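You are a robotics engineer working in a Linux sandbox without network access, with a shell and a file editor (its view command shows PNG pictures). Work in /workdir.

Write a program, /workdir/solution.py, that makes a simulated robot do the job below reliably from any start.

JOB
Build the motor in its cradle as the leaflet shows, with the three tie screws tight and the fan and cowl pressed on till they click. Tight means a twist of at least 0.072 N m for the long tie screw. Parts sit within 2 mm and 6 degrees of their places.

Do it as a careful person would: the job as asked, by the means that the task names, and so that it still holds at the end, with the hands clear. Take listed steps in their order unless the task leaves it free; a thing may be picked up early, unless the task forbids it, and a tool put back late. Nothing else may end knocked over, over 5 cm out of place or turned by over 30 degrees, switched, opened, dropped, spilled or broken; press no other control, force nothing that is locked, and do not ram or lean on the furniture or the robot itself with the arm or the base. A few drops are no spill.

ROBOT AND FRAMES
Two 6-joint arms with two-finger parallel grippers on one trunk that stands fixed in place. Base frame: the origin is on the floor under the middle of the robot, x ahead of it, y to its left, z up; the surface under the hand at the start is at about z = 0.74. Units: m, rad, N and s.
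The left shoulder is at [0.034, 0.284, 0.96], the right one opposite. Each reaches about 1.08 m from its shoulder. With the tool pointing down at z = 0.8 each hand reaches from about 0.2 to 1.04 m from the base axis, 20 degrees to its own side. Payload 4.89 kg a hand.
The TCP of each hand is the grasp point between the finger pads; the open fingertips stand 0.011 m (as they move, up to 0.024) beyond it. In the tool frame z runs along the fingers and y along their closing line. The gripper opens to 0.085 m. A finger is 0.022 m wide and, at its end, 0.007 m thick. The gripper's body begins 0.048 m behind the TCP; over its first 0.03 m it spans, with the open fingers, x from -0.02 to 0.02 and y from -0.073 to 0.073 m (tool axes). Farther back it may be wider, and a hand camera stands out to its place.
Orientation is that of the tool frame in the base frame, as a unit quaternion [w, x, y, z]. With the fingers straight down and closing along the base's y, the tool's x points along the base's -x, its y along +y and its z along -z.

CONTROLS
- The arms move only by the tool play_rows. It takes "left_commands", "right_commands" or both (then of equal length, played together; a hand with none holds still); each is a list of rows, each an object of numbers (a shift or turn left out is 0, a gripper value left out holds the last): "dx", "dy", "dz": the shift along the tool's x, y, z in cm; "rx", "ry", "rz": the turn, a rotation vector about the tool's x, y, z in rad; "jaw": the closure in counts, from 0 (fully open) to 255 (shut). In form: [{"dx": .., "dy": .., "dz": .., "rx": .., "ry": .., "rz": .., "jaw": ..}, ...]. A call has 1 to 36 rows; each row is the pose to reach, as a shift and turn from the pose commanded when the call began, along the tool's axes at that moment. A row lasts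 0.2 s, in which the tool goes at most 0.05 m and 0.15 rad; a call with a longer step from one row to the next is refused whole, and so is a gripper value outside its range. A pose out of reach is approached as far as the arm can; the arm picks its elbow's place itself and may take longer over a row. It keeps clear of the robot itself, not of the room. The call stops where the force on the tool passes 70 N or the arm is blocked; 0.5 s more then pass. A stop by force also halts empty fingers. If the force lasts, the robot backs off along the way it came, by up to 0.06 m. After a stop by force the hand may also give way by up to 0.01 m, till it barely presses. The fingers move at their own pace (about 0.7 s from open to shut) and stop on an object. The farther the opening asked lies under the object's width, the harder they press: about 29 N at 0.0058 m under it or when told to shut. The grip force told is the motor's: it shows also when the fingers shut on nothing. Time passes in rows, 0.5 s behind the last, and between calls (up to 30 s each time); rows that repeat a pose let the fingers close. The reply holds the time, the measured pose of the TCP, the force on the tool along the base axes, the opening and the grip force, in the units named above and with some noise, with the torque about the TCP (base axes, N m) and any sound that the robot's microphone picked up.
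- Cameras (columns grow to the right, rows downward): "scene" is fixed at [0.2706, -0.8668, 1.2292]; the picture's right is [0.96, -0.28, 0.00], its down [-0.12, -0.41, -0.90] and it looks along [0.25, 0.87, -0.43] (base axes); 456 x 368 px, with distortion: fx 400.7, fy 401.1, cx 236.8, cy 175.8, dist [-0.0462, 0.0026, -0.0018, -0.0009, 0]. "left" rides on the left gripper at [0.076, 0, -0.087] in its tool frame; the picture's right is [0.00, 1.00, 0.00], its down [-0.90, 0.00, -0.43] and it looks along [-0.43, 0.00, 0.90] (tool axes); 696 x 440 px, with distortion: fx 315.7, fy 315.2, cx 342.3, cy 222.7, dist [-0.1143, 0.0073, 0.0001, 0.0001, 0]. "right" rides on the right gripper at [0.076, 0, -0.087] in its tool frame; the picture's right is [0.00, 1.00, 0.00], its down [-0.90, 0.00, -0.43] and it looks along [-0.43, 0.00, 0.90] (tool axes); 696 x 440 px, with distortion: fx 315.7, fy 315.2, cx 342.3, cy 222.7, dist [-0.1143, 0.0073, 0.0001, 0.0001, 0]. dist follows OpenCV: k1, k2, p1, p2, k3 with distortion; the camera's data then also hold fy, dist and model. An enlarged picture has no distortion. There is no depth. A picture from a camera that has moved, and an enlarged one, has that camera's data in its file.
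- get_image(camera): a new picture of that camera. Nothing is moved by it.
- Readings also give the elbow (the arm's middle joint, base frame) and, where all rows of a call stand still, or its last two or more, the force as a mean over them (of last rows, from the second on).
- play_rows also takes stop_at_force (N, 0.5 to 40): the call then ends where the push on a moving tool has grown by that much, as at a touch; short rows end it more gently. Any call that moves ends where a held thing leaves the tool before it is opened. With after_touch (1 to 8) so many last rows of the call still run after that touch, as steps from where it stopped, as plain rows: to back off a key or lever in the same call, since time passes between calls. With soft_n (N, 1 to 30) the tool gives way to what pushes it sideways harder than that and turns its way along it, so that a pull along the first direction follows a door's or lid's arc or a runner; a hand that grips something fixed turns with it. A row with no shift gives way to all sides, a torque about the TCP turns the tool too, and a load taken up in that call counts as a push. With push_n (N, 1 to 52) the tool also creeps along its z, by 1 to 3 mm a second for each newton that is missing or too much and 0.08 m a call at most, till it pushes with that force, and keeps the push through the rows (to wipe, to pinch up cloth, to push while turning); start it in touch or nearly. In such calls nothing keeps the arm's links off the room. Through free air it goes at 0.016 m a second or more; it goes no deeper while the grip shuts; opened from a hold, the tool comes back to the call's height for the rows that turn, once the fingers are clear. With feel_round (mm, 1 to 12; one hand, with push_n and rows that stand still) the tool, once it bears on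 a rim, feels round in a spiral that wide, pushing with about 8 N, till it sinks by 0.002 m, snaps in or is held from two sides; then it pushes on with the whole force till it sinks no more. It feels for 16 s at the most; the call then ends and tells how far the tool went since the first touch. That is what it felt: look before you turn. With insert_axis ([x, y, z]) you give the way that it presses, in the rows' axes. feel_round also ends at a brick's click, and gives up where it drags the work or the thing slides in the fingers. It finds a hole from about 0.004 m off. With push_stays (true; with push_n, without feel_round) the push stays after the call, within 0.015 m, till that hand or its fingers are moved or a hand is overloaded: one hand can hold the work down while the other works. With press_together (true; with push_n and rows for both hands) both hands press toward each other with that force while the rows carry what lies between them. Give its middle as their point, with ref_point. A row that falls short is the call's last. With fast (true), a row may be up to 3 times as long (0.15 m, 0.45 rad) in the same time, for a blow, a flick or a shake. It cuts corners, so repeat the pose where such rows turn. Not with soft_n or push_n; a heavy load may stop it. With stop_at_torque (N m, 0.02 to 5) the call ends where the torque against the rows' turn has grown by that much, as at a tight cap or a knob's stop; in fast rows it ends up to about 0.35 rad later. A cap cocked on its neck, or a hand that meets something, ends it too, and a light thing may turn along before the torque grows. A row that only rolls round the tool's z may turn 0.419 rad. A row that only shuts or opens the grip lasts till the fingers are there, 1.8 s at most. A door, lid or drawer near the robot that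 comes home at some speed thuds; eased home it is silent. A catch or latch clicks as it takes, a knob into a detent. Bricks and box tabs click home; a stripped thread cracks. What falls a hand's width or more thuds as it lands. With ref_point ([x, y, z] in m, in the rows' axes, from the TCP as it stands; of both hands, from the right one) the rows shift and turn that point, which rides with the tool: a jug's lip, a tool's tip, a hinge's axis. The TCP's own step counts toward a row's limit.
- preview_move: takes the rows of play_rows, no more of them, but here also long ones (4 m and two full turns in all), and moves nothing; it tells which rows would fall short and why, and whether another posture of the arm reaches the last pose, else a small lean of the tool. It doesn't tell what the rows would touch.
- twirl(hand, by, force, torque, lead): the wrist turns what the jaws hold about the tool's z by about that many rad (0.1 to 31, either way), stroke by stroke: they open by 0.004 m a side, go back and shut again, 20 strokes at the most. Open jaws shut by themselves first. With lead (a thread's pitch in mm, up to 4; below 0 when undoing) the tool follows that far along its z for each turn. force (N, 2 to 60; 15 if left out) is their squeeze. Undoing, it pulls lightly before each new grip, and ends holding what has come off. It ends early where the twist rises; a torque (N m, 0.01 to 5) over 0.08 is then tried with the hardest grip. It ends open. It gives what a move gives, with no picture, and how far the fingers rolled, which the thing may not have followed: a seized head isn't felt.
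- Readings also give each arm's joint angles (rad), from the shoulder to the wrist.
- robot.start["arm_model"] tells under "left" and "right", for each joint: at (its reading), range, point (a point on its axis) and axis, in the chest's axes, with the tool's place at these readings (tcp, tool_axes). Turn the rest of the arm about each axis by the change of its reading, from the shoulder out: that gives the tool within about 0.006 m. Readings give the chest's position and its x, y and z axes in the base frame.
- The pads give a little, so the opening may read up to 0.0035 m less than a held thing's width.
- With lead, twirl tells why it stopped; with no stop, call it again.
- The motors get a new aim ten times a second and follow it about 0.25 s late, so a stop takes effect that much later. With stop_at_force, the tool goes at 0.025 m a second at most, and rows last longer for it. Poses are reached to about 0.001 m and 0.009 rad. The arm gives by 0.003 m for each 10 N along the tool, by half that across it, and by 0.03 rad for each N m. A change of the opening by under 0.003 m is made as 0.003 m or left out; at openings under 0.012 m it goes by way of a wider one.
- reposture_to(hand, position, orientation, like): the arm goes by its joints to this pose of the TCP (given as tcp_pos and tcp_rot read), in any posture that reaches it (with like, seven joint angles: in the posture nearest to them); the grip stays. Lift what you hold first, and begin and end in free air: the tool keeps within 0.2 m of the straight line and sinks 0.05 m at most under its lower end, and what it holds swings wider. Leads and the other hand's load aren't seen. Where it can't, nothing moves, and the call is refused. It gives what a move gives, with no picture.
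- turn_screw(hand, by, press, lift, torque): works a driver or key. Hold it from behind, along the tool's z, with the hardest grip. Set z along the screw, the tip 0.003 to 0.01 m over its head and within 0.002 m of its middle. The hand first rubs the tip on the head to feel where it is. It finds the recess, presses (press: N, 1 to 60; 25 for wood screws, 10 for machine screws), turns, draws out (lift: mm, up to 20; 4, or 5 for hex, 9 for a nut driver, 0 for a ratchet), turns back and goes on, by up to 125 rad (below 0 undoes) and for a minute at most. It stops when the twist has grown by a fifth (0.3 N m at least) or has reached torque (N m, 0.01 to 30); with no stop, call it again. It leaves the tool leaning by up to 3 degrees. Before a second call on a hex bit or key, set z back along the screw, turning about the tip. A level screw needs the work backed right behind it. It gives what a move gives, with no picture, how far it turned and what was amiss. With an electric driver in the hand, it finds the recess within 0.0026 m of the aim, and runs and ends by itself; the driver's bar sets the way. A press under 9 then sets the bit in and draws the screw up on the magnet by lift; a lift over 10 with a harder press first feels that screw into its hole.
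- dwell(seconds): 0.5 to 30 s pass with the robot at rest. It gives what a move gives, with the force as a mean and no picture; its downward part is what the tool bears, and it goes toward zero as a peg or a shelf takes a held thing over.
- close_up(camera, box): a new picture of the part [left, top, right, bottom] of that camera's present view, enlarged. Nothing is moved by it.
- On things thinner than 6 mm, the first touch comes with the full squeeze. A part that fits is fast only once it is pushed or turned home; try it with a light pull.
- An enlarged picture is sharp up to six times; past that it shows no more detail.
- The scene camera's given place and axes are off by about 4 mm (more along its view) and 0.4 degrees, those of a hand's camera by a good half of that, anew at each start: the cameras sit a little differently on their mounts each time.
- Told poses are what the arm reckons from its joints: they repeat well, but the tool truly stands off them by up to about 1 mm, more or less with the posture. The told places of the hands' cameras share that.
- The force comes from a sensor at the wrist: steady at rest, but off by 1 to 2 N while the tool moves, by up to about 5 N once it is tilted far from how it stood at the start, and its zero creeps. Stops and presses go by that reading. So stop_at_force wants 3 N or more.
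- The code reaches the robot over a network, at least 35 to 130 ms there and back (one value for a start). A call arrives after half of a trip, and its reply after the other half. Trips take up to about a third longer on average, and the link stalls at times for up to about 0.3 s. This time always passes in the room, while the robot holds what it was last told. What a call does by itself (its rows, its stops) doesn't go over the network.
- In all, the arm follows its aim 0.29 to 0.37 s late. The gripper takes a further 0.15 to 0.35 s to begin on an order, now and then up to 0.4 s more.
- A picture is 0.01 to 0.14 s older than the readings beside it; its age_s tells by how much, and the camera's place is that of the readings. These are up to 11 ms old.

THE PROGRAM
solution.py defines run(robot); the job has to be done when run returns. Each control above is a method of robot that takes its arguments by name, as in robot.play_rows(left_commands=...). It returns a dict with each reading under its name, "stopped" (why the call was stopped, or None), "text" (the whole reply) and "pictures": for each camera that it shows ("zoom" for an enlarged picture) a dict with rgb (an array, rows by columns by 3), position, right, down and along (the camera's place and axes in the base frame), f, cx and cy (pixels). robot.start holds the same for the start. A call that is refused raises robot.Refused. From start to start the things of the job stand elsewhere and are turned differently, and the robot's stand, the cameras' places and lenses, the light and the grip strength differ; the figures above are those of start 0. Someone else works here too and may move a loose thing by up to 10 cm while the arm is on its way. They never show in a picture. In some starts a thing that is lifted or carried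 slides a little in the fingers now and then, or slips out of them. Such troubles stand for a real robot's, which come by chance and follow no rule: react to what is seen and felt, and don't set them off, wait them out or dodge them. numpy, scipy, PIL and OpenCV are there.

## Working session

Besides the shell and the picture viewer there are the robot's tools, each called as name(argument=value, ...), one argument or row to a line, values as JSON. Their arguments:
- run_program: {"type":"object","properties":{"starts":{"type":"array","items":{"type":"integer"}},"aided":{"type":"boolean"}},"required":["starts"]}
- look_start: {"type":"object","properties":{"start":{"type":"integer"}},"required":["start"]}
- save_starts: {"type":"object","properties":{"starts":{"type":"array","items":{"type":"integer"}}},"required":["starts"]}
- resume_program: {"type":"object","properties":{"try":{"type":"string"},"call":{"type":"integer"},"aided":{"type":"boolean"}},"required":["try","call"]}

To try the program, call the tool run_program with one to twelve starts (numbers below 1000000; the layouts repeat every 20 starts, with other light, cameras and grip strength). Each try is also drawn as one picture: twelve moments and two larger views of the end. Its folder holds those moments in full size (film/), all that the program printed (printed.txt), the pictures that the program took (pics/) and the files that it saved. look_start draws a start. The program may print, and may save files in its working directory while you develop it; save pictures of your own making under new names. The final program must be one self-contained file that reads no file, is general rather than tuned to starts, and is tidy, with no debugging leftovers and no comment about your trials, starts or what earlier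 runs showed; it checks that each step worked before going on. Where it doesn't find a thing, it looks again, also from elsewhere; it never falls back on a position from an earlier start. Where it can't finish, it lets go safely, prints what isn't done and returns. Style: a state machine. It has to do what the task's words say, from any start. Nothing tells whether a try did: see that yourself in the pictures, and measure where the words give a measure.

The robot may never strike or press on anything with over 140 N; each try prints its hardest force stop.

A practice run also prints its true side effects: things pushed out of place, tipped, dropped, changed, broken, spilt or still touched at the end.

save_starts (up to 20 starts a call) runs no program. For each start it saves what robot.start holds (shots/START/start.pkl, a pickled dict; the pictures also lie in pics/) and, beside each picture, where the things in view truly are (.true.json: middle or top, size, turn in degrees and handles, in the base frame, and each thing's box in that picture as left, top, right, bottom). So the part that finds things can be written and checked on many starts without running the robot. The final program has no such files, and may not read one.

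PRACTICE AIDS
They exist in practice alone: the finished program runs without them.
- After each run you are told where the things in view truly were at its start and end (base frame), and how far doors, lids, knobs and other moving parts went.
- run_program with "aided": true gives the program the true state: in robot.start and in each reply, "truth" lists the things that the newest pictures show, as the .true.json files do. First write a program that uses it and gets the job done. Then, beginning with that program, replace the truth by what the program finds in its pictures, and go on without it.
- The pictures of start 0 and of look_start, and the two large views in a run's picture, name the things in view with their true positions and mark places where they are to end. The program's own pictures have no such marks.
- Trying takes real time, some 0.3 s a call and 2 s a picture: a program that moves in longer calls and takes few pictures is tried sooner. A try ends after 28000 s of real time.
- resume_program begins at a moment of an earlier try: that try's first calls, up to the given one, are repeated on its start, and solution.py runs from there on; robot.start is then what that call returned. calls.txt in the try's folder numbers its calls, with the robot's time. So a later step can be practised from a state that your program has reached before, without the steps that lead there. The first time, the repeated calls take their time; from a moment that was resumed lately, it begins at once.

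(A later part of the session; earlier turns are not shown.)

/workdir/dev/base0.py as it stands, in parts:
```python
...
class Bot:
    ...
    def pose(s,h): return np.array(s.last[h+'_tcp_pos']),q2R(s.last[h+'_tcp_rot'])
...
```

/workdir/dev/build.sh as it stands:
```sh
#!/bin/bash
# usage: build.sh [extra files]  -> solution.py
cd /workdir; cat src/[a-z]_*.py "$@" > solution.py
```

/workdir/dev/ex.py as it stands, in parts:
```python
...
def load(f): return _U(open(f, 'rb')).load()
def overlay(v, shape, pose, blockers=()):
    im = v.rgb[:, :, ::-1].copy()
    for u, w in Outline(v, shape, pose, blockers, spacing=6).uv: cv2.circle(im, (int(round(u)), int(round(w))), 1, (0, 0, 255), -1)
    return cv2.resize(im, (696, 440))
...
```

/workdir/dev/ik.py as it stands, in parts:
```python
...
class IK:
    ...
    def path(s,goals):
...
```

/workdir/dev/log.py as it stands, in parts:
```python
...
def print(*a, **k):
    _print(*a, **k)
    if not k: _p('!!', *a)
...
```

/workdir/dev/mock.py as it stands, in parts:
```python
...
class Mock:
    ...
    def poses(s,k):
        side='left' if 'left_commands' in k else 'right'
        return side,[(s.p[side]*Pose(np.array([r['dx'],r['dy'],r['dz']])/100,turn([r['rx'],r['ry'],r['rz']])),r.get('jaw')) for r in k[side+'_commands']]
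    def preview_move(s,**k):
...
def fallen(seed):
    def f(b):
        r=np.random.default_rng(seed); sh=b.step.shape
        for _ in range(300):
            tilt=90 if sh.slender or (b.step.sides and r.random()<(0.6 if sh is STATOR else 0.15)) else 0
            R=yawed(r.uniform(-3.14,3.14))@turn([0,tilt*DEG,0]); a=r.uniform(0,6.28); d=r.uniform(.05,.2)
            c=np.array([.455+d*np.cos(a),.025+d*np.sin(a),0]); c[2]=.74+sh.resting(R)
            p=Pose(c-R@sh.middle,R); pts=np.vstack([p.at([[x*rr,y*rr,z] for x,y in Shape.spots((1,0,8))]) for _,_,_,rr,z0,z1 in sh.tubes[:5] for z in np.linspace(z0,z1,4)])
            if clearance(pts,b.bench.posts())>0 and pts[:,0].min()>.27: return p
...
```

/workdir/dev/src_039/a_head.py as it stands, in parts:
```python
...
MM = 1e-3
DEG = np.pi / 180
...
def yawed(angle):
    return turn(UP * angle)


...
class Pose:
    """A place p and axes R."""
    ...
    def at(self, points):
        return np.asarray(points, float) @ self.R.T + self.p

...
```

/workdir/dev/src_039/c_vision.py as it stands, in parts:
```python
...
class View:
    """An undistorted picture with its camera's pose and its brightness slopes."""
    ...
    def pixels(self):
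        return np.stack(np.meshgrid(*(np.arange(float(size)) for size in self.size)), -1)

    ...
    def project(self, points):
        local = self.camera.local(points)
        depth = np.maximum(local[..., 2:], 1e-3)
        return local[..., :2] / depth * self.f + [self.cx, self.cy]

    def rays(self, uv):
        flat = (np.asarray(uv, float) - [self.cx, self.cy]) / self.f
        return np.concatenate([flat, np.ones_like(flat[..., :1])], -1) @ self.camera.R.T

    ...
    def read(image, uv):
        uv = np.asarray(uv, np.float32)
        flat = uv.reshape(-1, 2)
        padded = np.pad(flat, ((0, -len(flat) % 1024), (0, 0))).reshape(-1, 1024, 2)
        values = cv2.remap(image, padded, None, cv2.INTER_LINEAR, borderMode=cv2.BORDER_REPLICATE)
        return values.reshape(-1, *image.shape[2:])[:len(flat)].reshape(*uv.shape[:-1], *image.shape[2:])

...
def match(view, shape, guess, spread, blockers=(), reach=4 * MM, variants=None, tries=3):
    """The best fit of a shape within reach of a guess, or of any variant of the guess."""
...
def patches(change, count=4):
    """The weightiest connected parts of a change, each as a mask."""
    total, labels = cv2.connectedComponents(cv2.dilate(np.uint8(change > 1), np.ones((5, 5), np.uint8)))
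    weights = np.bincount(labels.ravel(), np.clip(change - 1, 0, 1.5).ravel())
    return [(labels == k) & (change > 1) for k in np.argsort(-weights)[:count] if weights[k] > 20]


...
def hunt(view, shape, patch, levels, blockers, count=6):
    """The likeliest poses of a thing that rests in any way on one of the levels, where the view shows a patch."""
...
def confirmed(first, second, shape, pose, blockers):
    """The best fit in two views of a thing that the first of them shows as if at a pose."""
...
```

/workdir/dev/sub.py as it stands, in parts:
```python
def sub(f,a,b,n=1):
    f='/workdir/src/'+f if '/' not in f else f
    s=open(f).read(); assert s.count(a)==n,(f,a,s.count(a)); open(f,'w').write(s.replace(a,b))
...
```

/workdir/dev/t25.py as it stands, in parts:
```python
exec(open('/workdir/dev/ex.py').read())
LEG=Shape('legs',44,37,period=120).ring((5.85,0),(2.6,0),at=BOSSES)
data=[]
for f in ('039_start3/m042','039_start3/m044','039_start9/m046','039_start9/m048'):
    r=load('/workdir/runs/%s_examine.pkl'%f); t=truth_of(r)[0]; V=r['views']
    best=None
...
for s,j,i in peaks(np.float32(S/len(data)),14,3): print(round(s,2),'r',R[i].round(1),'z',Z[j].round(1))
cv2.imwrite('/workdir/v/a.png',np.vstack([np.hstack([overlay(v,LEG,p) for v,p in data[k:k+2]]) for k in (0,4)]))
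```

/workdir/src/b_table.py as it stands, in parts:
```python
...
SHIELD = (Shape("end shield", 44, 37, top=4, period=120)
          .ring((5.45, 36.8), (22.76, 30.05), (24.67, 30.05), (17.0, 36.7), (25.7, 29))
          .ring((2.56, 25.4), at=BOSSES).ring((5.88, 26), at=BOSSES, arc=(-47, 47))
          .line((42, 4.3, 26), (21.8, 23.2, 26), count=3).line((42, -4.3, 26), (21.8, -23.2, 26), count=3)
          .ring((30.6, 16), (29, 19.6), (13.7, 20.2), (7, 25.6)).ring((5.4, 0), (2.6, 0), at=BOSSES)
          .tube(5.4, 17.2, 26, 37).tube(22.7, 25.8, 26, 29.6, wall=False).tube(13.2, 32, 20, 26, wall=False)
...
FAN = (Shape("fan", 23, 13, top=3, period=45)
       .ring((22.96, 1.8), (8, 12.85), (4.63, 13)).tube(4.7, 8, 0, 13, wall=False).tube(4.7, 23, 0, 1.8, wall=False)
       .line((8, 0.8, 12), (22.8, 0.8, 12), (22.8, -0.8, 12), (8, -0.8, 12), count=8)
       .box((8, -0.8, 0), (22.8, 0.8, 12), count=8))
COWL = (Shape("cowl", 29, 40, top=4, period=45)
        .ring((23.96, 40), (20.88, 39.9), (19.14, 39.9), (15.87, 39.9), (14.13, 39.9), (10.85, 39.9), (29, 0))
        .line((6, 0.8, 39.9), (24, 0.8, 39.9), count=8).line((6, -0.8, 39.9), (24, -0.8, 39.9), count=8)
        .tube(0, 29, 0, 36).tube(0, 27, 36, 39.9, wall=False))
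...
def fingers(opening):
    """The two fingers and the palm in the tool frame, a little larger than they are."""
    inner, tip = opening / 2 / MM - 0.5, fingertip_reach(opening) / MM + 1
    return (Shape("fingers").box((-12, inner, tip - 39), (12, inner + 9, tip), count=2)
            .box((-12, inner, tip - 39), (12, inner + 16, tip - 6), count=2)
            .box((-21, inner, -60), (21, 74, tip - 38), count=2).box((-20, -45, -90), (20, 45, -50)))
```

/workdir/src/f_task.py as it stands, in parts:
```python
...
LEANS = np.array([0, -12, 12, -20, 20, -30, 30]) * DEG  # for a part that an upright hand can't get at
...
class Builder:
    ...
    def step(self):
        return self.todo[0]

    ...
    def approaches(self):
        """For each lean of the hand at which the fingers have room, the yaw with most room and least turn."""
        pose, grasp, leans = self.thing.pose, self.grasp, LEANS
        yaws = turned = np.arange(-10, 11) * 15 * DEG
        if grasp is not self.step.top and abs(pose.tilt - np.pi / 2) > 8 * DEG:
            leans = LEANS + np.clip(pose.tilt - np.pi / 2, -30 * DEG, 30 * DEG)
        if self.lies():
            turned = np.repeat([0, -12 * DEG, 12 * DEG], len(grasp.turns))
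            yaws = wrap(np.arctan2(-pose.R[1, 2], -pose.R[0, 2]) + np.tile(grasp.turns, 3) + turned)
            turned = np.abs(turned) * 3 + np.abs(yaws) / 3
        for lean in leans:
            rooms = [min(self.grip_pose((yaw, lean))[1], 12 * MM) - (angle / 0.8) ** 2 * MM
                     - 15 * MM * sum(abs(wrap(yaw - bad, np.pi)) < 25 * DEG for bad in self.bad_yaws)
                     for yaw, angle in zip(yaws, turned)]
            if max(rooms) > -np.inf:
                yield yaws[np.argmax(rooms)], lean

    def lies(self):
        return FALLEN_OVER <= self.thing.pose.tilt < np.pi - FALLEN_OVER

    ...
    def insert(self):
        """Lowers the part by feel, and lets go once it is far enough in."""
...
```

```bash
cd /workdir; cat > dev/t26.py <<'EOF'
import sys,pickle,glob
SRC=sys.argv[1]
for _f in sorted(glob.glob('/workdir/%s/[a-z]_*.py'%SRC)): exec(compile(open(_f).read(),_f,'exec'))
cv2.setNumThreads(1)
SH={s.name:s for s in list(globals().values()) if isinstance(s,Shape)}
out={}
for f in sorted(glob.glob('/workdir/runs/03[789]_*/m*_shield.pkl')+glob.glob('/workdir/runs/03[789]_*/m*_locate_screw.pkl')):
    d=pickle.load(open(f,'rb')); pic=dict(d['pic']); pic['rgb']=cv2.imdecode(pic['rgb'],1)
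    v=View(pic,None,d['tint']); v.camera=Pose(*d['camera']); v.blockers=[(fingers(d['opening']),Pose(*d['tool']))]
    bl=[(SH[n],Pose(p,R)) for n,p,R in d['blockers'] if n in SH]
    g=Pose(*d['guess']); sh=SH[d['shape']]; g0=Pose(d['fit'][0]+[.0004,-.0003,0],d['fit'][1])
    fit=match(v,sh,g0,d['spread'],bl,3*MM)
    out[f]=(f.split('/')[-1][5:-4],fit.score,fit.pose.p,fit.pose.yaw)
pickle.dump(out,open('/tmp/t26_%s.pkl'%SRC[-3:],'wb'))
EOF
export OMP_NUM_THREADS=1; python3 dev/t26.py dev/src_039 & python3 dev/t26.py src; wait; python3 - <<'EOF'
import pickle,numpy as np,collections
a,b=(pickle.load(open('/tmp/t26_%s.pkl'%s,'rb')) for s in ('039','src'))
G=collections.defaultdict(list)
for f in a: G[a[f][0]].append([a[f][1],b[f][1],*(b[f][2]-a[f][2])*1000,np.degrees(b[f][3]-a[f][3])])
np.set_printoptions(precision=2,suppress=True)
for k,v in G.items(): v=np.array(v); print(k,len(v),'score',v[:,:2].mean(0),v[:,:2].min(0),'mean d',v[:,2:].mean(0),'max d',np.abs(v[:,2:]).max(0))
EOF
```

```text
locate_shield 42 score [0.75 0.74] [0.69 0.68] mean d [ 0.  0.  0. -0.] max d [0.   0.   0.   0.01]
carry_shield 40 score [0.69 0.69] [0.6 0.6] mean d [-0.01  0.    0.01 -0.  ] max d [0.04 0.02 0.04 0.03]
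check_shield 19 score [0.72 0.72] [0.65 0.65] mean d [-0. -0.  0.  0.] max d [0.01 0.   0.01 0.02]
sight_shield 121 score [0.72 0.72] [0.66 0.66] mean d [-0.  0. -0. -0.] max d [0.01 0.02 0.01 0.01]
locate_screw 106 score [0.38 0.38] [0.27 0.27] mean d [0. 0. 0. 0.] max d [0. 0. 0. 0.]
```

```bash
cd /workdir; cat > dev/t27.py <<'EOF'
exec(open('/workdir/dev/ex.py').read())
import time
ims=[]
for f in ('039_start3/m042','039_start3/m044','039_start9/m044','039_start9/m046','039_start9/m048'):
    r=load('/workdir/runs/%s_examine.pkl'%f); V=r['views']; view=r['view']; close,second=V[-2:]
    best=None
    for patch in patches(np.float32(r['change']),3):
        inner=view.read(np.float32(patch),view.project(close.camera.p+close.rays(close.pixels())))>.5
        if best is None or inner.sum()>best.sum(): best=inner
    t=time.time(); poses=hunt(close,SHIELD,best,[.7405],r['solids'])
    fits=[confirmed(close,second,SHIELD,p,r['solids']) for p in poses]
    print(f,'%.0fs'%(time.time()-t),[('%.2f'%x.score,(x.pose.at(SHIELD.middle)*1000).round(),round(x.pose.tilt/DEG)) for x in fits])
    x=max(fits,key=lambda x:x.score); ims.append(cv2.resize(np.hstack([overlay(v,SHIELD,x.pose) for v in (close,second)]),None,fx=.6,fy=.6,interpolation=cv2.INTER_AREA))
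cv2.imwrite('/workdir/v/a.png',np.vstack(ims))
EOF
OMP_NUM_THREADS=1 python3 dev/t27.py
```

```text
039_start3/m042 26s [('0.61', array([ 367., -149.,  758.]), 180), ('0.37', array([ 366., -149.,  759.]), 174), ('0.59', array([ 367., -149.,  758.]), 180), ('0.26', array([ 367., -147.,  758.]), 166)]
039_start3/m044 27s [('0.64', array([ 367., -149.,  757.]), 179), ('0.33', array([ 366., -149.,  755.]), 167), ('0.64', array([ 367., -149.,  757.]), 180), ('0.28', array([ 366., -151.,  757.]), 163)]
039_start9/m044 27s [('0.68', array([ 465., -118.,  759.]), 180), ('0.58', array([ 465., -118.,  759.]), 179), ('0.18', array([ 465., -115.,  755.]), 154), ('0.07', array([ 469., -103.,  759.]), 42)]
039_start9/m046 29s [('0.62', array([ 465., -118.,  758.]), 180), ('0.38', array([ 465., -119.,  759.]), 175), ('0.29', array([ 465., -117.,  759.]), 171), ('0.22', array([ 465., -117.,  758.]), 163)]
039_start9/m048 27s [('0.37', array([ 466., -118.,  758.]), 176), ('0.44', array([ 466., -118.,  756.]), 174), ('0.39', array([ 466., -118.,  757.]), 175), ('0.26', array([ 464., -120.,  756.]), 157)]
```

```bash
cd /workdir; python3 - <<'EOF'
import sys; sys.path.insert(0,'/workdir/dev')
from sub import *
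sub('f_task.py','''        if grasp is not self.step.top and abs(pose.tilt - np.pi / 2) > 8 * DEG:
            leans = LEANS + np.clip(pose.tilt - np.pi / 2, -30 * DEG, 30 * DEG)
        if self.lies():
''','''        if self.lies():
            if abs(pose.tilt - np.pi / 2) > 8 * DEG:
                leans = LEANS + np.clip(pose.tilt - np.pi / 2, -30 * DEG, 30 * DEG)
''')
sub('/workdir/dev/mock.py','''            R=yawed(r.uniform(-3.14,3.14))@''','''            if sh in (SHIELD,FAN,COWL): tilt=180
            R=yawed(r.uniform(-3.14,3.14))@''')
sub('/workdir/dev/mock.py','''[(s.p[side]*Pose(np.array([r['dx'],r['dy'],r['dz']])/100''','''[(s.p[side]*Pose(np.array([r['dx'],r['dy'],r['dz']])/100''')
EOF
export OMP_NUM_THREADS=1; time python3 dev/mock.py 10 5 11 12 2>&1 | cut -c1-220; head -20 dev/geo.py
```

```text
(0, 5, 5) shield (362 16) t180 ok grip:l0 y0 l0 present grip:rT y-21 l0 | c24.2 locate j-9 offer 297 hands 16.3
(1, 5, 25) shield (476 127) t180 ok grip:l0 y0 l0 present grip:rT y-21 l0 | c21.0 locate j-9 offer 292 hands 11.4
(2, 5, 45) shield (469 -146) t180 ok grip:r0 y0 l0 present grip:lT y21 l0 | c37.4 carry j-9 offer 292 hands 11.2
(3, 5, 65) shield (329 151) t179 ok grip:l0 y0 l0 present grip:rT y-21 l0 | c37.4 carry j-9 offer 293 hands 11.3
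(4, 5, 85) shield (336 53) t180 ok grip:l0 y0 l0 present grip:rT y-21 l0 | c37.4 carry j-9 offer 293 hands 11.2
(5, 5, 105) shield (558 96) t180 ok grip:l0 y0 l0 present grip:rT y-21 l0 | c19.0 present-part j-9 offer 298 hands 11.3
(6, 5, 125) shield (331 -77) t180 ok grip:r0 y0 l0 present grip:lT y21 l0 | c19.0 carry-part j-9 offer 302 hands 11.2
(7, 5, 145) shield (432 189) t180 ok grip:l0 y0 l0 present grip:rT y-21 l0 | c30.4 locate j-9 offer 295 hands 15.6
(8, 5, 165) shield (479 -164) t180 ok grip:r0 y0 l0 present grip:lT y21 l0 | c32.7 locate j-9 offer 290 hands 11.1
(9, 5, 185) shield (385 107) t180 ok grip:l0 y0 l0 present grip:rT y-21 l0 | c37.4 carry j-9 offer 297 hands 11.2
(0, 11, 11) fan (368 118) t180 ok grip:l0 y-23 l0 present grip:rT y-22 l0 | c21.8 locate j-9 offer 296 hands 17.1
(1, 11, 31) fan (398 -81) t180 ok grip:r0 y46 l0 present grip:lT y22 l0 | c18.9 locate j-9 offer 301 hands 17.1
(2, 11, 51) fan (452 108) t180 ok grip:l0 y43 l0 present grip:rT y-22 l0 | c1.9 locate j-9 offer 288 hands 17.0
(3, 11, 71) fan (464 -119) t180 ok grip:r0 y-12 l0 present grip:lT y21 l0 | c19.0 carry-part j-9 offer 291 hands 17.1
(4, 11, 91) fan (494 -60) t180 ok grip:r0 y80 l0 present grip:lT y22 l0 | c8.1 locate j-9 offer 301 hands 17.1
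(5, 11, 111) fan (306 19) t180 ok grip:l0 y-6 l0 present grip:rT y-22 l0 | c21.8 locate j-9 offer 292 hands 17.1
(6, 11, 131) fan (384 10) t180 ok grip:l0 y13 l12 present grip:rT y-21 l0 | c12.4 present j-9 offer 289 hands 13.3
(7, 11, 151) fan (415 -123) t179 ok grip:r0 y17 l0 present grip:lT y22 l0 | c19.0 carry-part j-9 offer 296 hands 17.1
(8, 11, 171) fan (367 1) t180 ok grip:l0 y25 l0 present grip:rT y-22 l0 | c7.2 locate j-9 offer 291 hands 17.1
(9, 11, 191) fan (543 90) t180 ok grip:l0 y-6 l0 present grip:rT y-22 l0 | c16.3 locate j-9 offer 289 hands 17.1
(0, 12, 12) cowl (586 27) t180 ok grip:l0 y-29 l0 present grip:rT y-21 l0 | c19.0 present-part j-9 offer 316 hands 25.5
(1, 12, 32) cowl (602 -6) t180 ok grip:r0 y0 l0 present grip:lT y21 l0 | c10.1 locate j-9 offer 321 hands 25.5
(2, 12, 52) cowl (550 -48) t179 ok grip:r0 y0 l0 present grip:lT y21 l0 | c11.7 locate j-9 offer 315 hands 25.5
(3, 12, 72) cowl (540 -31) t180 ok grip:r0 y15 l0 present grip:lT y21 l0 | c5.1 present j-9 offer 321 hands 25.5
(4, 12, 92) cowl (307 63) t180 ok grip:l0 y0 l0 present grip:rT y-21 l0 | c32.3 carry-part j-9 offer 311 hands 25.5
(5, 12, 112) cowl (620 77) t180 ok grip:l0 y0 l0 present grip:rT y-21 l0 | c19.0 present-part j-9 offer 319 hands 25.5
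(6, 12, 132) cowl (449 -157) t179 ok grip:r0 y0 l0 present grip:lT y21 l0 | c27.0 carry-part j-9 offer 312 hands 25.5
(7, 12, 152) cowl (579 64) t180 ok grip:l0 y-15 l0 present grip:rT y-21 l0 | c19.0 present j-9 offer 313 hands 25.5
(8, 12, 172) cowl (336 88) t180 ok grip:l0 y0 l0 present grip:rT y-21 l0 | c32.3 carry-part j-9 offer 313 hands 25.5
(9, 12, 192) cowl (439 169) t180 ok grip:l0 y0 l0 present grip:rT y-21 l0 | c32.3 carry-part j-9 offer 309 hands 25.5
import sys,pickle,json,glob,os
sys.path.insert(0,'/workdir/dev')
from mont import mont
for _f in sorted(glob.glob('/workdir/src/[a-c]*.py')): exec(compile(open(_f).read(),_f,'exec'))
np.set_printoptions(precision=2,suppress=True,linewidth=200)
def load(f):
    if f.endswith('.pkl'): return pickle.load(open(f,'rb'))
    d=json.load(open(f[:-4]+'.json')); d['rgb']=cv2.imread(f)[:,:,::-1]; return d
def draw(view,items,blockers=(),crop=False,s=1):
    im=np.clip(view.image,0,255).astype(np.uint8)[:,:,::-1].copy()
    if s!=1: im=cv2.resize(im,None,fx=s,fy=s,interpolation=cv2.INTER_CUBIC)
    allp=[]
    for sh,po in items:
        o=Outline(view,sh,po,[b for b in list(items)+list(blockers) if b[1] is not po],spacing=7)
        for u,v in o.uv: cv2.circle(im,(int(round((u+.5)*s-.5)),int(round((v+.5)*s-.5))),1 if s>1 else 0,(0,0,255),-1)
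        allp.append(o.uv)
    if crop:
        a=np.vstack(allp)*s; lo=np.maximum(a.min(0)-15,0).astype(int); hi=(a.max(0)+15).astype(int); im=im[lo[1]:hi[1],lo[0]:hi[0]].copy()
    return im
def heat(views,poses,shape,rr,zz,at=None,step=0.1):
real	0m59.575s
user	1m53.405s
sys	0m2.694s
```

```bash
cd /workdir; cp dev/cfg.py dev/cfg_039.py; cat > dev/cfg.py <<'EOF'
PLAN = {}
LIMIT = {None: 2400}
NO_TIGHTEN = []
RESUME = '/workdir/runs/039_start3/s215_search.pkl'
def HOOK(b):
    b.grasp, b.given, b.bad_grasps = b.step.top, None, []
def STOP(b, name): return name == 'choose' and b.step.shape is not SHIELD
EOF
dev/build.sh dev/key_table.py dev/log.py dev/inject.py dev/cfg.py; python3 -c "import ast;ast.parse(open('solution.py').read())"; sed -n 213,217p runs/039_start3/calls.txt
```

```text
213 368.1 s play_rows
214 369.4 s play_rows
215 371.1 s play_rows
216 372.9 s play_rows
217 376.2 s play_rows
```

resume_program(
  try="039_start3",
  call=215,
  aided=true,
)

```text
start 3: the program ran to its end; ended at 1006 s after 259 calls; force stops 0; side effects: none; picture: runs/040_start3/film.png
truly, at the start (base frame, m): round motor flange middle [0.318, 0.199, 0.752], turned -106.0 degrees; small sealed bearing middle [0.321, 0.335, 0.744], turned -126.0 degrees; small sealed bearing middle [0.293, 0.397, 0.744], turned -94.0 degrees; finned motor stator middle [0.539, 0.16, 0.773], turned -58.0 degrees; motor rotor middle [0.495, 0.315, 0.81], turned -90.0 degrees; motor end shield middle [0.401, -0.088, 0.759], turned -127.0 degrees; rubber shaft seal middle [0.328, -0.246, 0.744], turned -121.0 degrees; long tie screw middle [0.525, -0.127, 0.776], turned -90.0 degrees; long tie screw middle [0.525, -0.165, 0.776], turned -90.0 degrees; long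 tie screw middle [0.525, -0.203, 0.776], turned -90.0 degrees; cooling fan middle [0.423, -0.246, 0.746], turned -109.0 degrees; fan cowl middle [0.364, -0.363, 0.76], turned -83.0 degrees; cross screwdriver middle [0.518, -0.295, 0.845], turned 101.0 degrees; leaflet middle [0.767, 0.086, 0.873], turned -97.0 degrees; masking tape middle [0.805, -0.335, 0.752], turned -84.0 degrees; marker pen middle [0.805, -0.505, 0.749], turned -25.0 degrees
truly, at the end (base frame, m): round motor flange middle [0.455, 0.025, 0.783], turned -90.0 degrees; small sealed bearing middle [0.455, 0.025, 0.791], turned -127.0 degrees; small sealed bearing middle [0.455, 0.025, 0.848], turned -97.0 degrees; finned motor stator middle [0.455, 0.025, 0.814], turned -58.0 degrees; motor rotor middle [0.455, 0.025, 0.82], turned -90.0 degrees; motor end shield middle [0.46, 0.025, 0.846], turned -90.0 degrees; rubber shaft seal middle [0.328, -0.246, 0.744], turned -121.0 degrees; long tie screw middle [0.525, -0.127, 0.776], turned -90.0 degrees; long tie screw middle [0.525, -0.165, 0.776], turned -90.0 degrees; long tie screw middle [0.525, -0.203, 0.776], turned -90.0 degrees; cooling fan middle [0.423, -0.246, 0.746], turned -109.0 degrees; fan cowl middle [0.364, -0.363, 0.76], turned -83.0 degrees; leaflet middle [0.767, 0.086, 0.873], turned -97.0 degrees; cross screwdriver middle [0.516, -0.296, 0.845], turned 110.0 degrees
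the end shield didn't come between the fingers; trying again
the end shield had to be laid down; trying again
the end shield didn't get to the other hand; trying again
the end shield had to be laid down; trying again
the end shield didn't come between the fingers; trying again
the end shield had to be laid down; trying again
calls 474 t 1006.0 todo ['tie screw', 'tie screw', 'tie screw', 'seal', 'fan', 'cowl']
```

```bash
cd /workdir; python3 dev/sl.py 040_start3 | cut -c1-1800; grep -v "preview every" runs/040_start3/log.txt | sed -n 8,75p | cut -c1-260
```

```text
[search 215] change m001 [2797, 88, 50] exam m002 0.10 at (394.1 -133.3 29.2) tilt 93 truth off [22 13 11] t180 y122 exam m003 0.06 at (421.1 -37.5 43.1) tilt 68 truth off [ 49 109  25] t180 y122 exam m004 0.12 at (477.4 31.9 44.0) tilt 23 truth off [105 178  26] t180 y122 change m005 [26878, 1808] exam m006 0.57 at (366.6 -149.0 18.6) tilt 180 truth off [-5 -3  1] t180 y122
[choose end shield 244] [sight 245] m007 rotor .56 [locate 249] astray right 0 y0 l0 at (366.6 -149.0 18.9) tilt 180 truth off [-5 -3  1] t180 y122 [grip 251] [present 255] [offer 257] #271 (309.6 -59.8 677.7) w85.3 left hand out of reach, approached as far as the arm can: row 22 (row 22: joint 3 at its end (1 is at the shoulder); short by 0.021 m and 0.017 rad) #276 (309.8 -60.7 677.2) w85.3 left hand out of reach, approached as far as the arm can: row 2 (row 2: joint 3 at its end (1 is at the shoulder); short by 0.015 m and 0.105 rad) m008 shield .27 d(-0.8 -2.3 0.8) #278 (310.4 -63.2 676.0) w85.3 left hand out of reach, approached as far as the arm can: row 2 (row 2: joint 3 at its end (1 is at the shoulder); short by 0.013 m and 0.105 rad) [locate 278] #279 (316.0 -85.6 662.5) w48.4 left hand out of reach, approached as far as the arm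 can: row 3 (row 3: joint 3 at its end (1 is at the shoulder); short by 0.01 m and 0.07 rad) #280 (325.2 -121.7 636.4) w48.4 left hand out of reach, approached as far as the arm can: row 4 (row 4: joint 3 at its end (1 is at the shoulder); short by 0.01 m and 0.07 rad) astray left top y22 l0 at (344.2 -190.5 539.0) tilt 1 truth off [  0 -11  -3] t12 y-10 [grip 280] #281 (326.1 -125.1 635.7) w48.4 left hand out of reach, approached as far as the arm can: row 1 (row 1: joint 3 at its end (1 is at the shoulder); short by 0.011 m and 0.087 rad) #287 (342.7 -188.3 578.5) w48.0 left hand out of reach, approached as far as the arm can: row 1 (row 1: joint 3 at its end (1 is at the shoulder); short by 0.027 m and 0.0 rad) !! the end shield didn't come between the fingers; trying again [take_back 287] #288 (342.6 -188.1 580.3) w48.0 left hand out of reach, approached as far as the arm can: row 1 (row 1: joint 3 at its end (1 is at the shoulder);
[choose end shield 316] [sight 317] m013 rotor .56 [locate 321] astray right 0 y0 l0 at (343.1 -109.5 18.8) tilt 180 truth off [ 2 -5  1] t180 y-152 [grip 323] [present 327] #329 (350.8 -148.9 520.3) w11.2 right hand out of reach, approached as far as the arm can: row 12 (row 12: joint 6 at its end (1 is at the shoulder); short by 0.001 m and 0.105 rad) T:shield (334 -184 533) y-143 t82 !! the end shield didn't get to the other hand; trying again [set_down 329] #332 (372.7 -141.3 45.4) w11.2 STOP T:shield (344 -154 20) y115 t171 !! the end shield had to be laid down; trying again [search 334] change m014 [1456] exam m015 0.71 at (337.0 -160.2 18.3) tilt 180 truth off [-6 -2  0] t180 y116
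[choose end shield 345] [sight 346] m016 rotor .56 [locate 350] astray right 0 y0 l0 at (337.0 -160.2 18.8) tilt 180 truth off [-6 -2  1] t180 y116 [grip 352] [present 357] [offer 359] #373 (312.5 -57.1 677.8) w84.8 left hand out of reach, approached as far as the arm can: row 22 (row 22: joint 3 at its end (1 is at the shoulder); short by 0.024 m and 0.017 rad) #378 (313.0 -58.5 677.2) w84.8 left hand out of reach, approached as far as the arm can: row 2 (row 2: joint 3 at its end (1 is at the shoulder); short by 0.016 m and 0.105 rad) m017 shield .29 d(-1.5 -2.3 -1.1) #380 (313.5 -61.1 677.0) w84.8 left hand out of reach, approached as far as the arm can: row 2 (row 2: joint 3 at its end (1 is at the shoulder); short by 0.013 m and 0.105 rad) [locate 380] #381 (318.2 -84.8 662.5) w48.0 left hand out of reach, approached as far as the arm can: row 3 (row 3: joint 3 at its end (1 is at the shoulder); short by 0.01 m and 0.07 rad) #382 (329.5 -129.1 631.4) w48.0 left hand out of reach, approached as far as the arm can: row 5 (row 5: joint 3 at its end (1 is at the shoulder); short by 0.019 m and 0.122 rad) astray left top y22 l0 at (345.0 -192.4 537.4) tilt 1 truth off [  1 -11  -5] t14 y-8 [grip 382] #383 (330.1 -131.1 630.2) w48.0 left hand out of reach, approached as far as the arm can: row 1 (row 1: joint 3 at its end (1 is at the shoulder); short by 0.014 m and 0.105 rad) #389 (344.3 -191.1 577.5) w48.0 left hand out of reach, approached as far as the arm can: row 1 (row 1: joint 3 at its end (1 is at the shoulder); short by 0.026 m and 0.0 rad) !! the end shield didn't come between the fingers; trying again [take_back 389] #390 (344.0 -191.0 579.0) w48.0 left hand out of reach, approached as far as the arm can: row 1 (row 1: joint 3 at its end (1 is at the shoulder
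[choose end shield 419] [sight 420] m022 rotor .55 [locate 424] astray right 0 y0 l0 at (342.7 -107.7 18.9) tilt 180 truth off [ 4 -5  1] t180 y-144 [grip 426] [present 430] [offer 432] #446 (338.6 -16.9 691.2) w85.3 left hand out of reach, approached as far as the arm can: row 22 (row 22: joint 3 at its end (1 is at the shoulder); short by 0.03 m and 0.035 rad) #451 (338.7 -18.8 691.2) w85.3 left hand out of reach, approached as far as the arm can: row 2 (row 2: joint 3 at its end (1 is at the shoulder); short by 0.012 m and 0.105 rad) m023 shield .72 d(-3.1 1.9 1.8) #453 (339.2 -21.2 690.4) w85.3 left hand out of reach, approached as far as the arm can: row 2 (row 2: joint 3 at its end (1 is at the shoulder); short by 0.01 m and 0.087 rad) [locate 453] astray left top y22 l0 at (372.2 -120.2 547.0) tilt 1 truth off [-7  1 -1] t0 y-98 [grip 455] #461 (338.2 -140.8 408.7) w25.2 the right forearm leant on something, up to 68 N | hardest press of base, trunk or arm so far: 61 N | stops so far: 1 | the arm was blocked (forearm o T:screwdriver (516 -296 105) y110 t85 #462 (372.9 -119.7 594.0) w33.6 hardest press of base, trunk or arm so far: 61 N | stops so far: 1 T:shield (380 -121 559) y-98 t1 [carry 462] #463 (455.1 25.7 205.0) w33.6 hardest press of base, trunk or arm so far: 61 N | stops so far: 1 T:shield (462 26 170) y-89 t0 m024 shield .73 m025 shield .73 [insert 464] #465 (454.2 25.8 198.4) w33.6 hardest press of base, trunk or arm so far: 61 N | stops so far: 1 T:shield (461 26 163) y-90 t0 #466 (454.3 24.8 199.2) w33.6 hardest press of base, trunk or arm so far: 61 N | stops so far: 1 #467 (453.3 24.2 198.9) w33.6 hardest press of base, trunk or arm so far: 61 N | stops so far: 1 #468 (453.0 24.8 145.9) w33.6 hardest press of base, trunk or arm so far: 61 N | sto
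[choose tie screw 474] !! calls 474 t 1006.0 todo ['tie screw', 'tie screw', 'tie screw', 'seal', 'fan', 'cowl']
  #230 t421 r play_rows n6  -> (374.9 -82.6 201.2) h70.0 lean(-0.3 -0.0) F[0.7, -0.9, 0.8] M[0.13, 0.1, -0.01] w84.8 g0 
   exam m003 0.06 at (421.1 -37.5 43.1) tilt 68 truth off [ 49 109  25] t180 y122
  #233 t451 r play_rows n6  -> (453.7 -34.3 203.2) h70.0 lean(0.2 -0.0) F[0.3, -0.5, -0.1] M[0.06, 0.04, -0.01] w84.8 g0 
   exam m004 0.12 at (477.4 31.9 44.0) tilt 23 truth off [105 178  26] t180 y122
  #235 t459 r play_rows n12  -> (425.2 -49.0 287.0) h0.2 lean(0.1 0.0) F[0.2, -0.3, 0.3] M[0.05, 0.04, -0.02] w84.8 g0 
   change m005 [26878, 1808]
  #243 t487 r play_rows n12  -> (344.7 -209.2 172.7) h69.8 lean(-0.2 0.0) F[0.6, 0.3, 0.5] M[-0.03, 0.08, -0.02] w84.8 g0 
   exam m006 0.57 at (366.6 -149.0 18.6) tilt 180 truth off [-5 -3  1] t180 y122
== choose end shield  (call 244, t 487)
== sight end shield  (call 245, t 487)
  #246 t497 r play_rows n16  -> (380.3 -580.2 380.6) h0.2 lean(0.2 0.0) F[0.7, 0.1, -0.1] M[0.0, 0.11, -0.02] w84.8 g0 
  #247 t502 l play_rows n20  -> (474.8 24.9 210.2) h0.0 lean(0.2 0.1) F[-0.4, 0.4, -0.5] M[-0.04, -0.06, 0.01] w85.3 g0 
   fit m007 rotor score 0.56 at (453.9 25.4 16.1) yaw 0.2 tilt (0.1 0.0) moved [-0.63 -0.03  0.03] dyaw 0.0 measure
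  #249 t507 l play_rows n20  -> (379.6 580.0 379.9) h0.0 lean(0.2 0.1) F[-0.6, -0.6, -0.5] M[0.1, -0.08, 0.0] w85.3 g0 
== locate end shield  (call 249, t 507)
  #250 t513 r play_rows n19  -> (399.0 -129.5 99.9) h0.2 lean(0.2 0.0) F[0.8, -1.1, 0.2] M[0.16, 0.11, 0.0] w25.2 g0 
  #251 t514 r play_rows n5  -> (399.1 -129.4 65.6) h0.2 lean(0.2 0.0) F[0.3, -0.9, 0.1] M[0.13, 0.06, 0.0] w25.2 g0 
   astray right 0 y0 l0 at (366.6 -149.0 18.9) tilt 180 truth off [-5 -3  1] t180 y122
== grip end shield  (call 251, t 514)
  #252 t516 r play_rows n2  -> (399.1 -129.4 65.6) h-0.2 lean(-0.2 -0.1) F[0.4, -1.1, 0.0] M[0.17, 0.06, 0.0] w25.2 g0 
     truth shield (374 -146 20) yaw 121.0 tilt 170
  #253 t517 r play_rows n6 {'stop_at_force': 6} -> (399.5 -129.3 41.7) h-0.1 lean(-0.1 -0.1) F[1.3, -0.9, 2.0] M[0.12, 0.04, 0.01] w25.2 g1 
     truth shield (374 -146 21) yaw 122.0 tilt 167
  #254 t519 r play_rows n1  -> (399.6 -129.3 42.0) h-0.1 lean(-0.0 -0.1) F[0.6, -1.0, 1.6] M[0.14, 0.01, 0.0] w10.8 g27 
     truth shield (374 -146 31) yaw 122.0 tilt 167
  #255 t520 r play_rows n3  -> (399.5 -129.2 53.0) h-0.1 lean(-0.0 -0.1) F[0.0, -0.9, -0.7] M[0.15, -0.04, -0.01] w10.8 g28 
    hold [ 33.02 -19.98   4.69] (-0.3 -0.0)
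== present end shield  (call 255, t 520)
     truth shield (325 -132 498) yaw 54.0 tilt 167
  #256 t526 r play_rows n22  -> (350.5 -149.6 519.7) h-67.8 lean(0.1 0.1) F[0.7, -0.7, -1.3] M[0.08, 0.07, -0.03] w10.8 g27 
     truth shield (344 -180 542) yaw -10.0 tilt 12
  #257 t531 r play_rows n24  -> (350.9 -149.7 519.8) h-68.1 lean(0.0 0.3) F[1.3, 1.0, -0.1] M[0.08, -0.48, 0.08] w10.8 g27 
== offer end shield  (call 257, t 531)
  #258 t532 l dwell n0 {'seconds': 0.5} -> (379.6 579.9 379.8) h0.0 lean(0.2 0.1) F[-0.2, -0.3, -0.8] M[0.06, -0.05, 0.0] w85.3 g0 
  preview left hand would fall short: row 1 (row 1: joint 3 at its end (1 is at the shoulder); short by 0.091 m and 0.087 rad; no clear posture reaches the last pose from here)
  preview left hand would fall short: row 2 (row 2: joint 3 at its end (1 is at the shoulder); short by 0.18 m and 0.314 rad; no clear posture reaches the last pose from here)
  preview left hand would fall short: row 2 (row 2: joint 3 at its end (1 is at the shoulder); short by 0.091 m and 0.175 rad; no clear posture reaches the last pose from here)
  preview left hand would fall short: row 2 (row 2: joint 3 at its end (1 is at the shoulder); short by 0.182 m and 0.454 rad; no clear posture reaches the last pose from here)
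  preview left hand would fall short: row 1 (row 1: joint 3 at its end (1 is at the shoulder); short by 0.132 m and 0.14 rad; no clear posture reaches the last pose from here)
  preview left hand would fall short: row 2 (row 2: joint 3 at its end (1 is at the shoulder); short by 0.261 m and 0.436 rad; no clear posture reaches the last pose from here)
  preview left hand would fall short: row 2 (row 2: joint 3 at its end (1 is at the shoulder); short by 0.132 m and 0.244 rad; no clear posture reaches the last pose from here)
  preview left hand would fall short: row 2 (row 2: joint 3 at its end (1 is at the shoulder); short by 0.264 m and 0.628 rad; no clear posture reaches the last pose from here)
  preview left hand would fall short: row 1 (row 1: joint 3 at its end (1 is at the shoulder); short by 0.2 m and 0.192 rad; no clear posture reaches the last pose from here)
  preview left hand would fall short: row 2 (row 2: joint 3 at its end (1 is at the shoulder); short by 0.372 m and 0.576 rad; no clear posture reaches the last pose from here)
  preview left hand would fall short: row 2 (row 2: joint 3 at its end (1 is at the shoulder); short by 0.198 m and 0.367 rad; no clear posture reaches the last pose from here)
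  preview left hand would fall short: row 2 (row 2: joint 3 at its end (1 is at the shoulder); short by 0.376 m and 0.82 rad; no clear posture reaches the last pose from here)
  #271 t538 l play_rows n26  -> (309.6 -59.8 677.7) h-42.6 lean(0.3 -0.1) F[0.1, 0.3, -0.3] M[-0.01, 0.02, -0.01] w85.3 g0 left hand out of reach, approached as far as the arm can: row 22 (row 22: joint 3 at its end (1 is at the shoulder); short by 0.021 m and
  preview left hand would fall short: row 1, 2 (row 1: joint 3 at its end (1 is at the shoulder); short by 0.015 m and 0.105 rad; no clear posture reaches the last pose from here)
  preview left hand would fall short: row 1, 2 (row 1: joint 3 at its end (1 is at the shoulder); short by 0.021 m and 0.122 rad; no clear posture reaches the last pose from here)
  preview left hand would fall short: row 1, 2 (row 1: joint 3 at its end (1 is at the shoulder); short by 0.03 m and 0.122 rad; no clear posture reaches the last pose from here)
  #276 t540 l play_rows n12  -> (309.8 -60.7 677.2) h-41.6 lean(0.2 -0.2) F[-0.2, 0.4, -0.5] M[-0.02, -0.02, -0.01] w85.3 g0 left hand out of reach, approached as far as the arm can: row 2 (row 2: joint 3 at its end (1 is at the shoulder); short by 0.015 m and
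   fit m008 end shield score 0.27 at (343.9 -190.1 525.4) yaw 77.3 tilt (0.5 1.1) moved [-0.75 -2.34  0.77] dyaw -2.9 verify
  #278 t543 l play_rows n12  -> (310.4 -63.2 676.0) h-40.5 lean(0.3 -0.2) F[-0.2, 0.2, -0.4] M[-0.01, -0.02, 0.0] w85.3 g0 left hand out of reach, approached as far as the arm can: row 2 (row 2: joint 3 at its end (1 is at the shoulder); short by 0.013 m and 0
== locate end shield  (call 278, t 543)
  #279 t545 l play_rows n11  -> (316.0 -85.6 662.5) h-28.6 lean(0.5 -0.5) F[-0.5, 0.5, -0.2] M[-0.06, -0.06, 0.01] w48.4 g0 left hand out of reach, approached as far as the arm can: row 3 (row 3: joint 3 at its end (1 is at the shoulder); short by 0.01 m and 0
  #280 t547 l play_rows n10  -> (325.2 -121.7 636.4) h-10.7 lean(0.3 -0.8) F[-0.2, 0.3, -0.7] M[-0.03, -0.03, 0.0] w48.4 g0 left hand out of reach, approached as far as the arm can: row 4 (row 4: joint 3 at its end (1 is at the shoulder); short by 0.01 m and 0
   astray left top y22 l0 at (344.2 -190.5 539.0) tilt 1 truth off [  0 -11  -3] t12 y-10
== grip end shield  (call 280, t 547)
  #281 t548 l play_rows n6  -> (326.1 -125.1 635.7) h-9.0 lean(0.5 -1.0) F[-0.1, 0.4, -0.2] M[-0.04, 0.0, 0.0] w48.4 g0 left hand out of reach, approached as far as the arm can: row 1 (row 1: joint 3 at its end (1 is at the shoulder); short by 0.011 m and 0.08
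  #282 t552 l play_rows n20 {'stop_at_force': 6} -> (344.0 -188.0 575.1) h22.1 lean(0.2 -0.2) F[-0.4, 2.7, 2.5] M[0.08, 0.0, -0.01] w48.9 g2 
     truth shield (345 -181 540) yaw -9.0 tilt 14
  #283 t554 l play_rows n2  -> (344.3 -189.2 574.3) h22.1 lean(0.1 -0.1) F[-0.6, 4.1, 3.2] M[0.11, 0.0, -0.02] w48.9 g2 
  #284 t555 l play_rows n2  -> (343.6 -190.2 574.7) h22.1 lean(0.2 -0.1) F[-0.9, 4.6, 2.9] M[0.13, 0.02, -0.01] w49.1 g3 
     truth shield (346 -181 531) yaw -3.0 tilt 33
  #285 t556 l play_rows n1  -> (342.9 -189.5 574.9) h22.3 lean(0.3 -0.3) F[-1.7, 5.2, 4.6] M[0.18, 0.01, 0.01] w26.0 g2 
     truth shield (346 -179 534) yaw -3.0 tilt 32
  #286 t558 l play_rows n1  -> (342.7 -189.3 575.3) h22.3 lean(0.4 -0.4) F[0.0, -1.4, 0.3] M[-0.01, -0.06, -0.01] w48.0 g0 
  #287 t559 l play_rows n3  -> (342.7 -188.3 578.5) h22.3 lean(0.4 -0.4) F[-0.5, -0.1, -0.2] M[0.04, -0.06, 0.01] w48.0 g0 left hand out of reach, approached as far as the arm can: row 1 (row 1: joint 3 at its end (1 is at the shoulder); short by 0.027 m and 0
```

```bash
cd /workdir; cat dev/ik.py; python3 - <<'EOF'
import pickle,numpy as np
s=pickle.load(open('/workdir/shots/3/start.pkl','rb')); m=s['arm_model']['right']
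for k,v in m.items(): print(k, v if not isinstance(v,list) or not isinstance(v[0],dict) else '\n'.join(map(str,v)))
EOF
grep "#461 " runs/040_start3/log.txt | cut -c1-600
```

```text
from geo import *
exec(open('/workdir/src/d_arm.py').read())
class IK:
    def __init__(s,start,side):
        m=start['arm_model'][side]; s.J=[dict(at=a,range=b,point=c,axis=d) for a,b,c,d in zip(m['at'],m['range'],m['point'],m['axis'])]; s.tcp=Pose(m['tcp'],np.array(m['tool_axes']).T)
        s.chest=Pose(start['chest position'],np.array(start['chest axes']).T); s.q0=np.array([j['at'] for j in s.J]); s.rng=np.array([j['range'] for j in s.J])
    def fk(s,q):
        T=s.chest; ax=[]; 
        for j,a in zip(s.J,q-s.q0):
            p=np.array(j['point']); w=np.array(j['axis']); ax.append((T.at(p),T.R@w)); R=turn(w*a); T=T*Pose(p-R@p,R)
        return T*s.tcp,ax
    def solve(s,q,goal):
        free=s.rng[:,1]-s.rng[:,0]>0.1
        for _ in range(30):
            T,ax=s.fk(q); e=np.r_[goal.p-T.p,turn_vector(goal.R@T.R.T)]
            J=np.array([np.r_[np.cross(w,T.p-p),w] for p,w in ax]).T*free
            if norm(e)<1e-4: break
            d=J.T@np.linalg.solve(J@J.T+1e-4*np.eye(6),e); q=q+d*min(1,0.3/norm(d))
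        return q,norm(e)
    def path(s,goals):
        q=s.q0.copy(); P=s.fk(q)[0]; margin=9; fast=0
        for g in goals:
            for p in Arm.line(None,P,g,0.03):
                q2,e=s.solve(q,p); fast=max(fast,abs(q2-q).max()); q=q2
                if e>1e-3: return None
                free=s.rng[:,1]-s.rng[:,0]>0.1
                margin=min(margin,np.minimum(q-s.rng[:,0],s.rng[:,1]-q)[free].min())
            P=g
        return q,margin,fast
at [-0.09355, 0.28833, 0.0, 1.45054, 1.73887, 1.5708, -0.09372]
range [[-2.96706, 2.96706], [-1.65806, 1.95477], [0.0, 0.0], [0.03491, 2.86234], [-1.15192, 4.76475], [-2.96706, 2.96706], [-3.05433, 3.05433]]
point [[0.06, -0.42, 0.0], [0.0729, -0.2826, 0.0], [0.0729, -0.2826, 0.0], [0.181, -0.4243, 0.4075], [0.5658, -0.4604, 0.3419], [0.5776, -0.334, 0.3419], [0.6772, -0.3433, 0.2419]]
axis [[0.0, 0.0, 1.0], [0.0934, 0.9956, 0.0], [0.0, 0.0, 0.0], [0.0934, 0.9956, 0.0], [-0.0934, -0.9956, 0.0], [-0.9956, 0.0934, 0.0], [0.0, 0.0001, -1.0]]
slides [False, False, False, False, False, False, False]
tcp [0.6772, -0.3433, 0.0998]
tool_axes [[-1.0, -0.0001, 0.0], [-0.0001, 1.0, 0.0001], [0.0, 0.0001, -1.0]]
  #461 t981 r play_rows n35  -> (338.2 -140.8 408.7) h-67.0 lean(-1.3 1.4) F[1.5, 0.5, 0.8] M[-0.03, -0.5, 0.08] w25.2 g0 the right forearm leant on something, up to 68 N | hardest press of base, trunk or arm so far: 61 N | stops so far: 1 | stopped in row 4 (right hand): the arm was blocked (forearm on something outside); the commanded pose is now the measured one
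```

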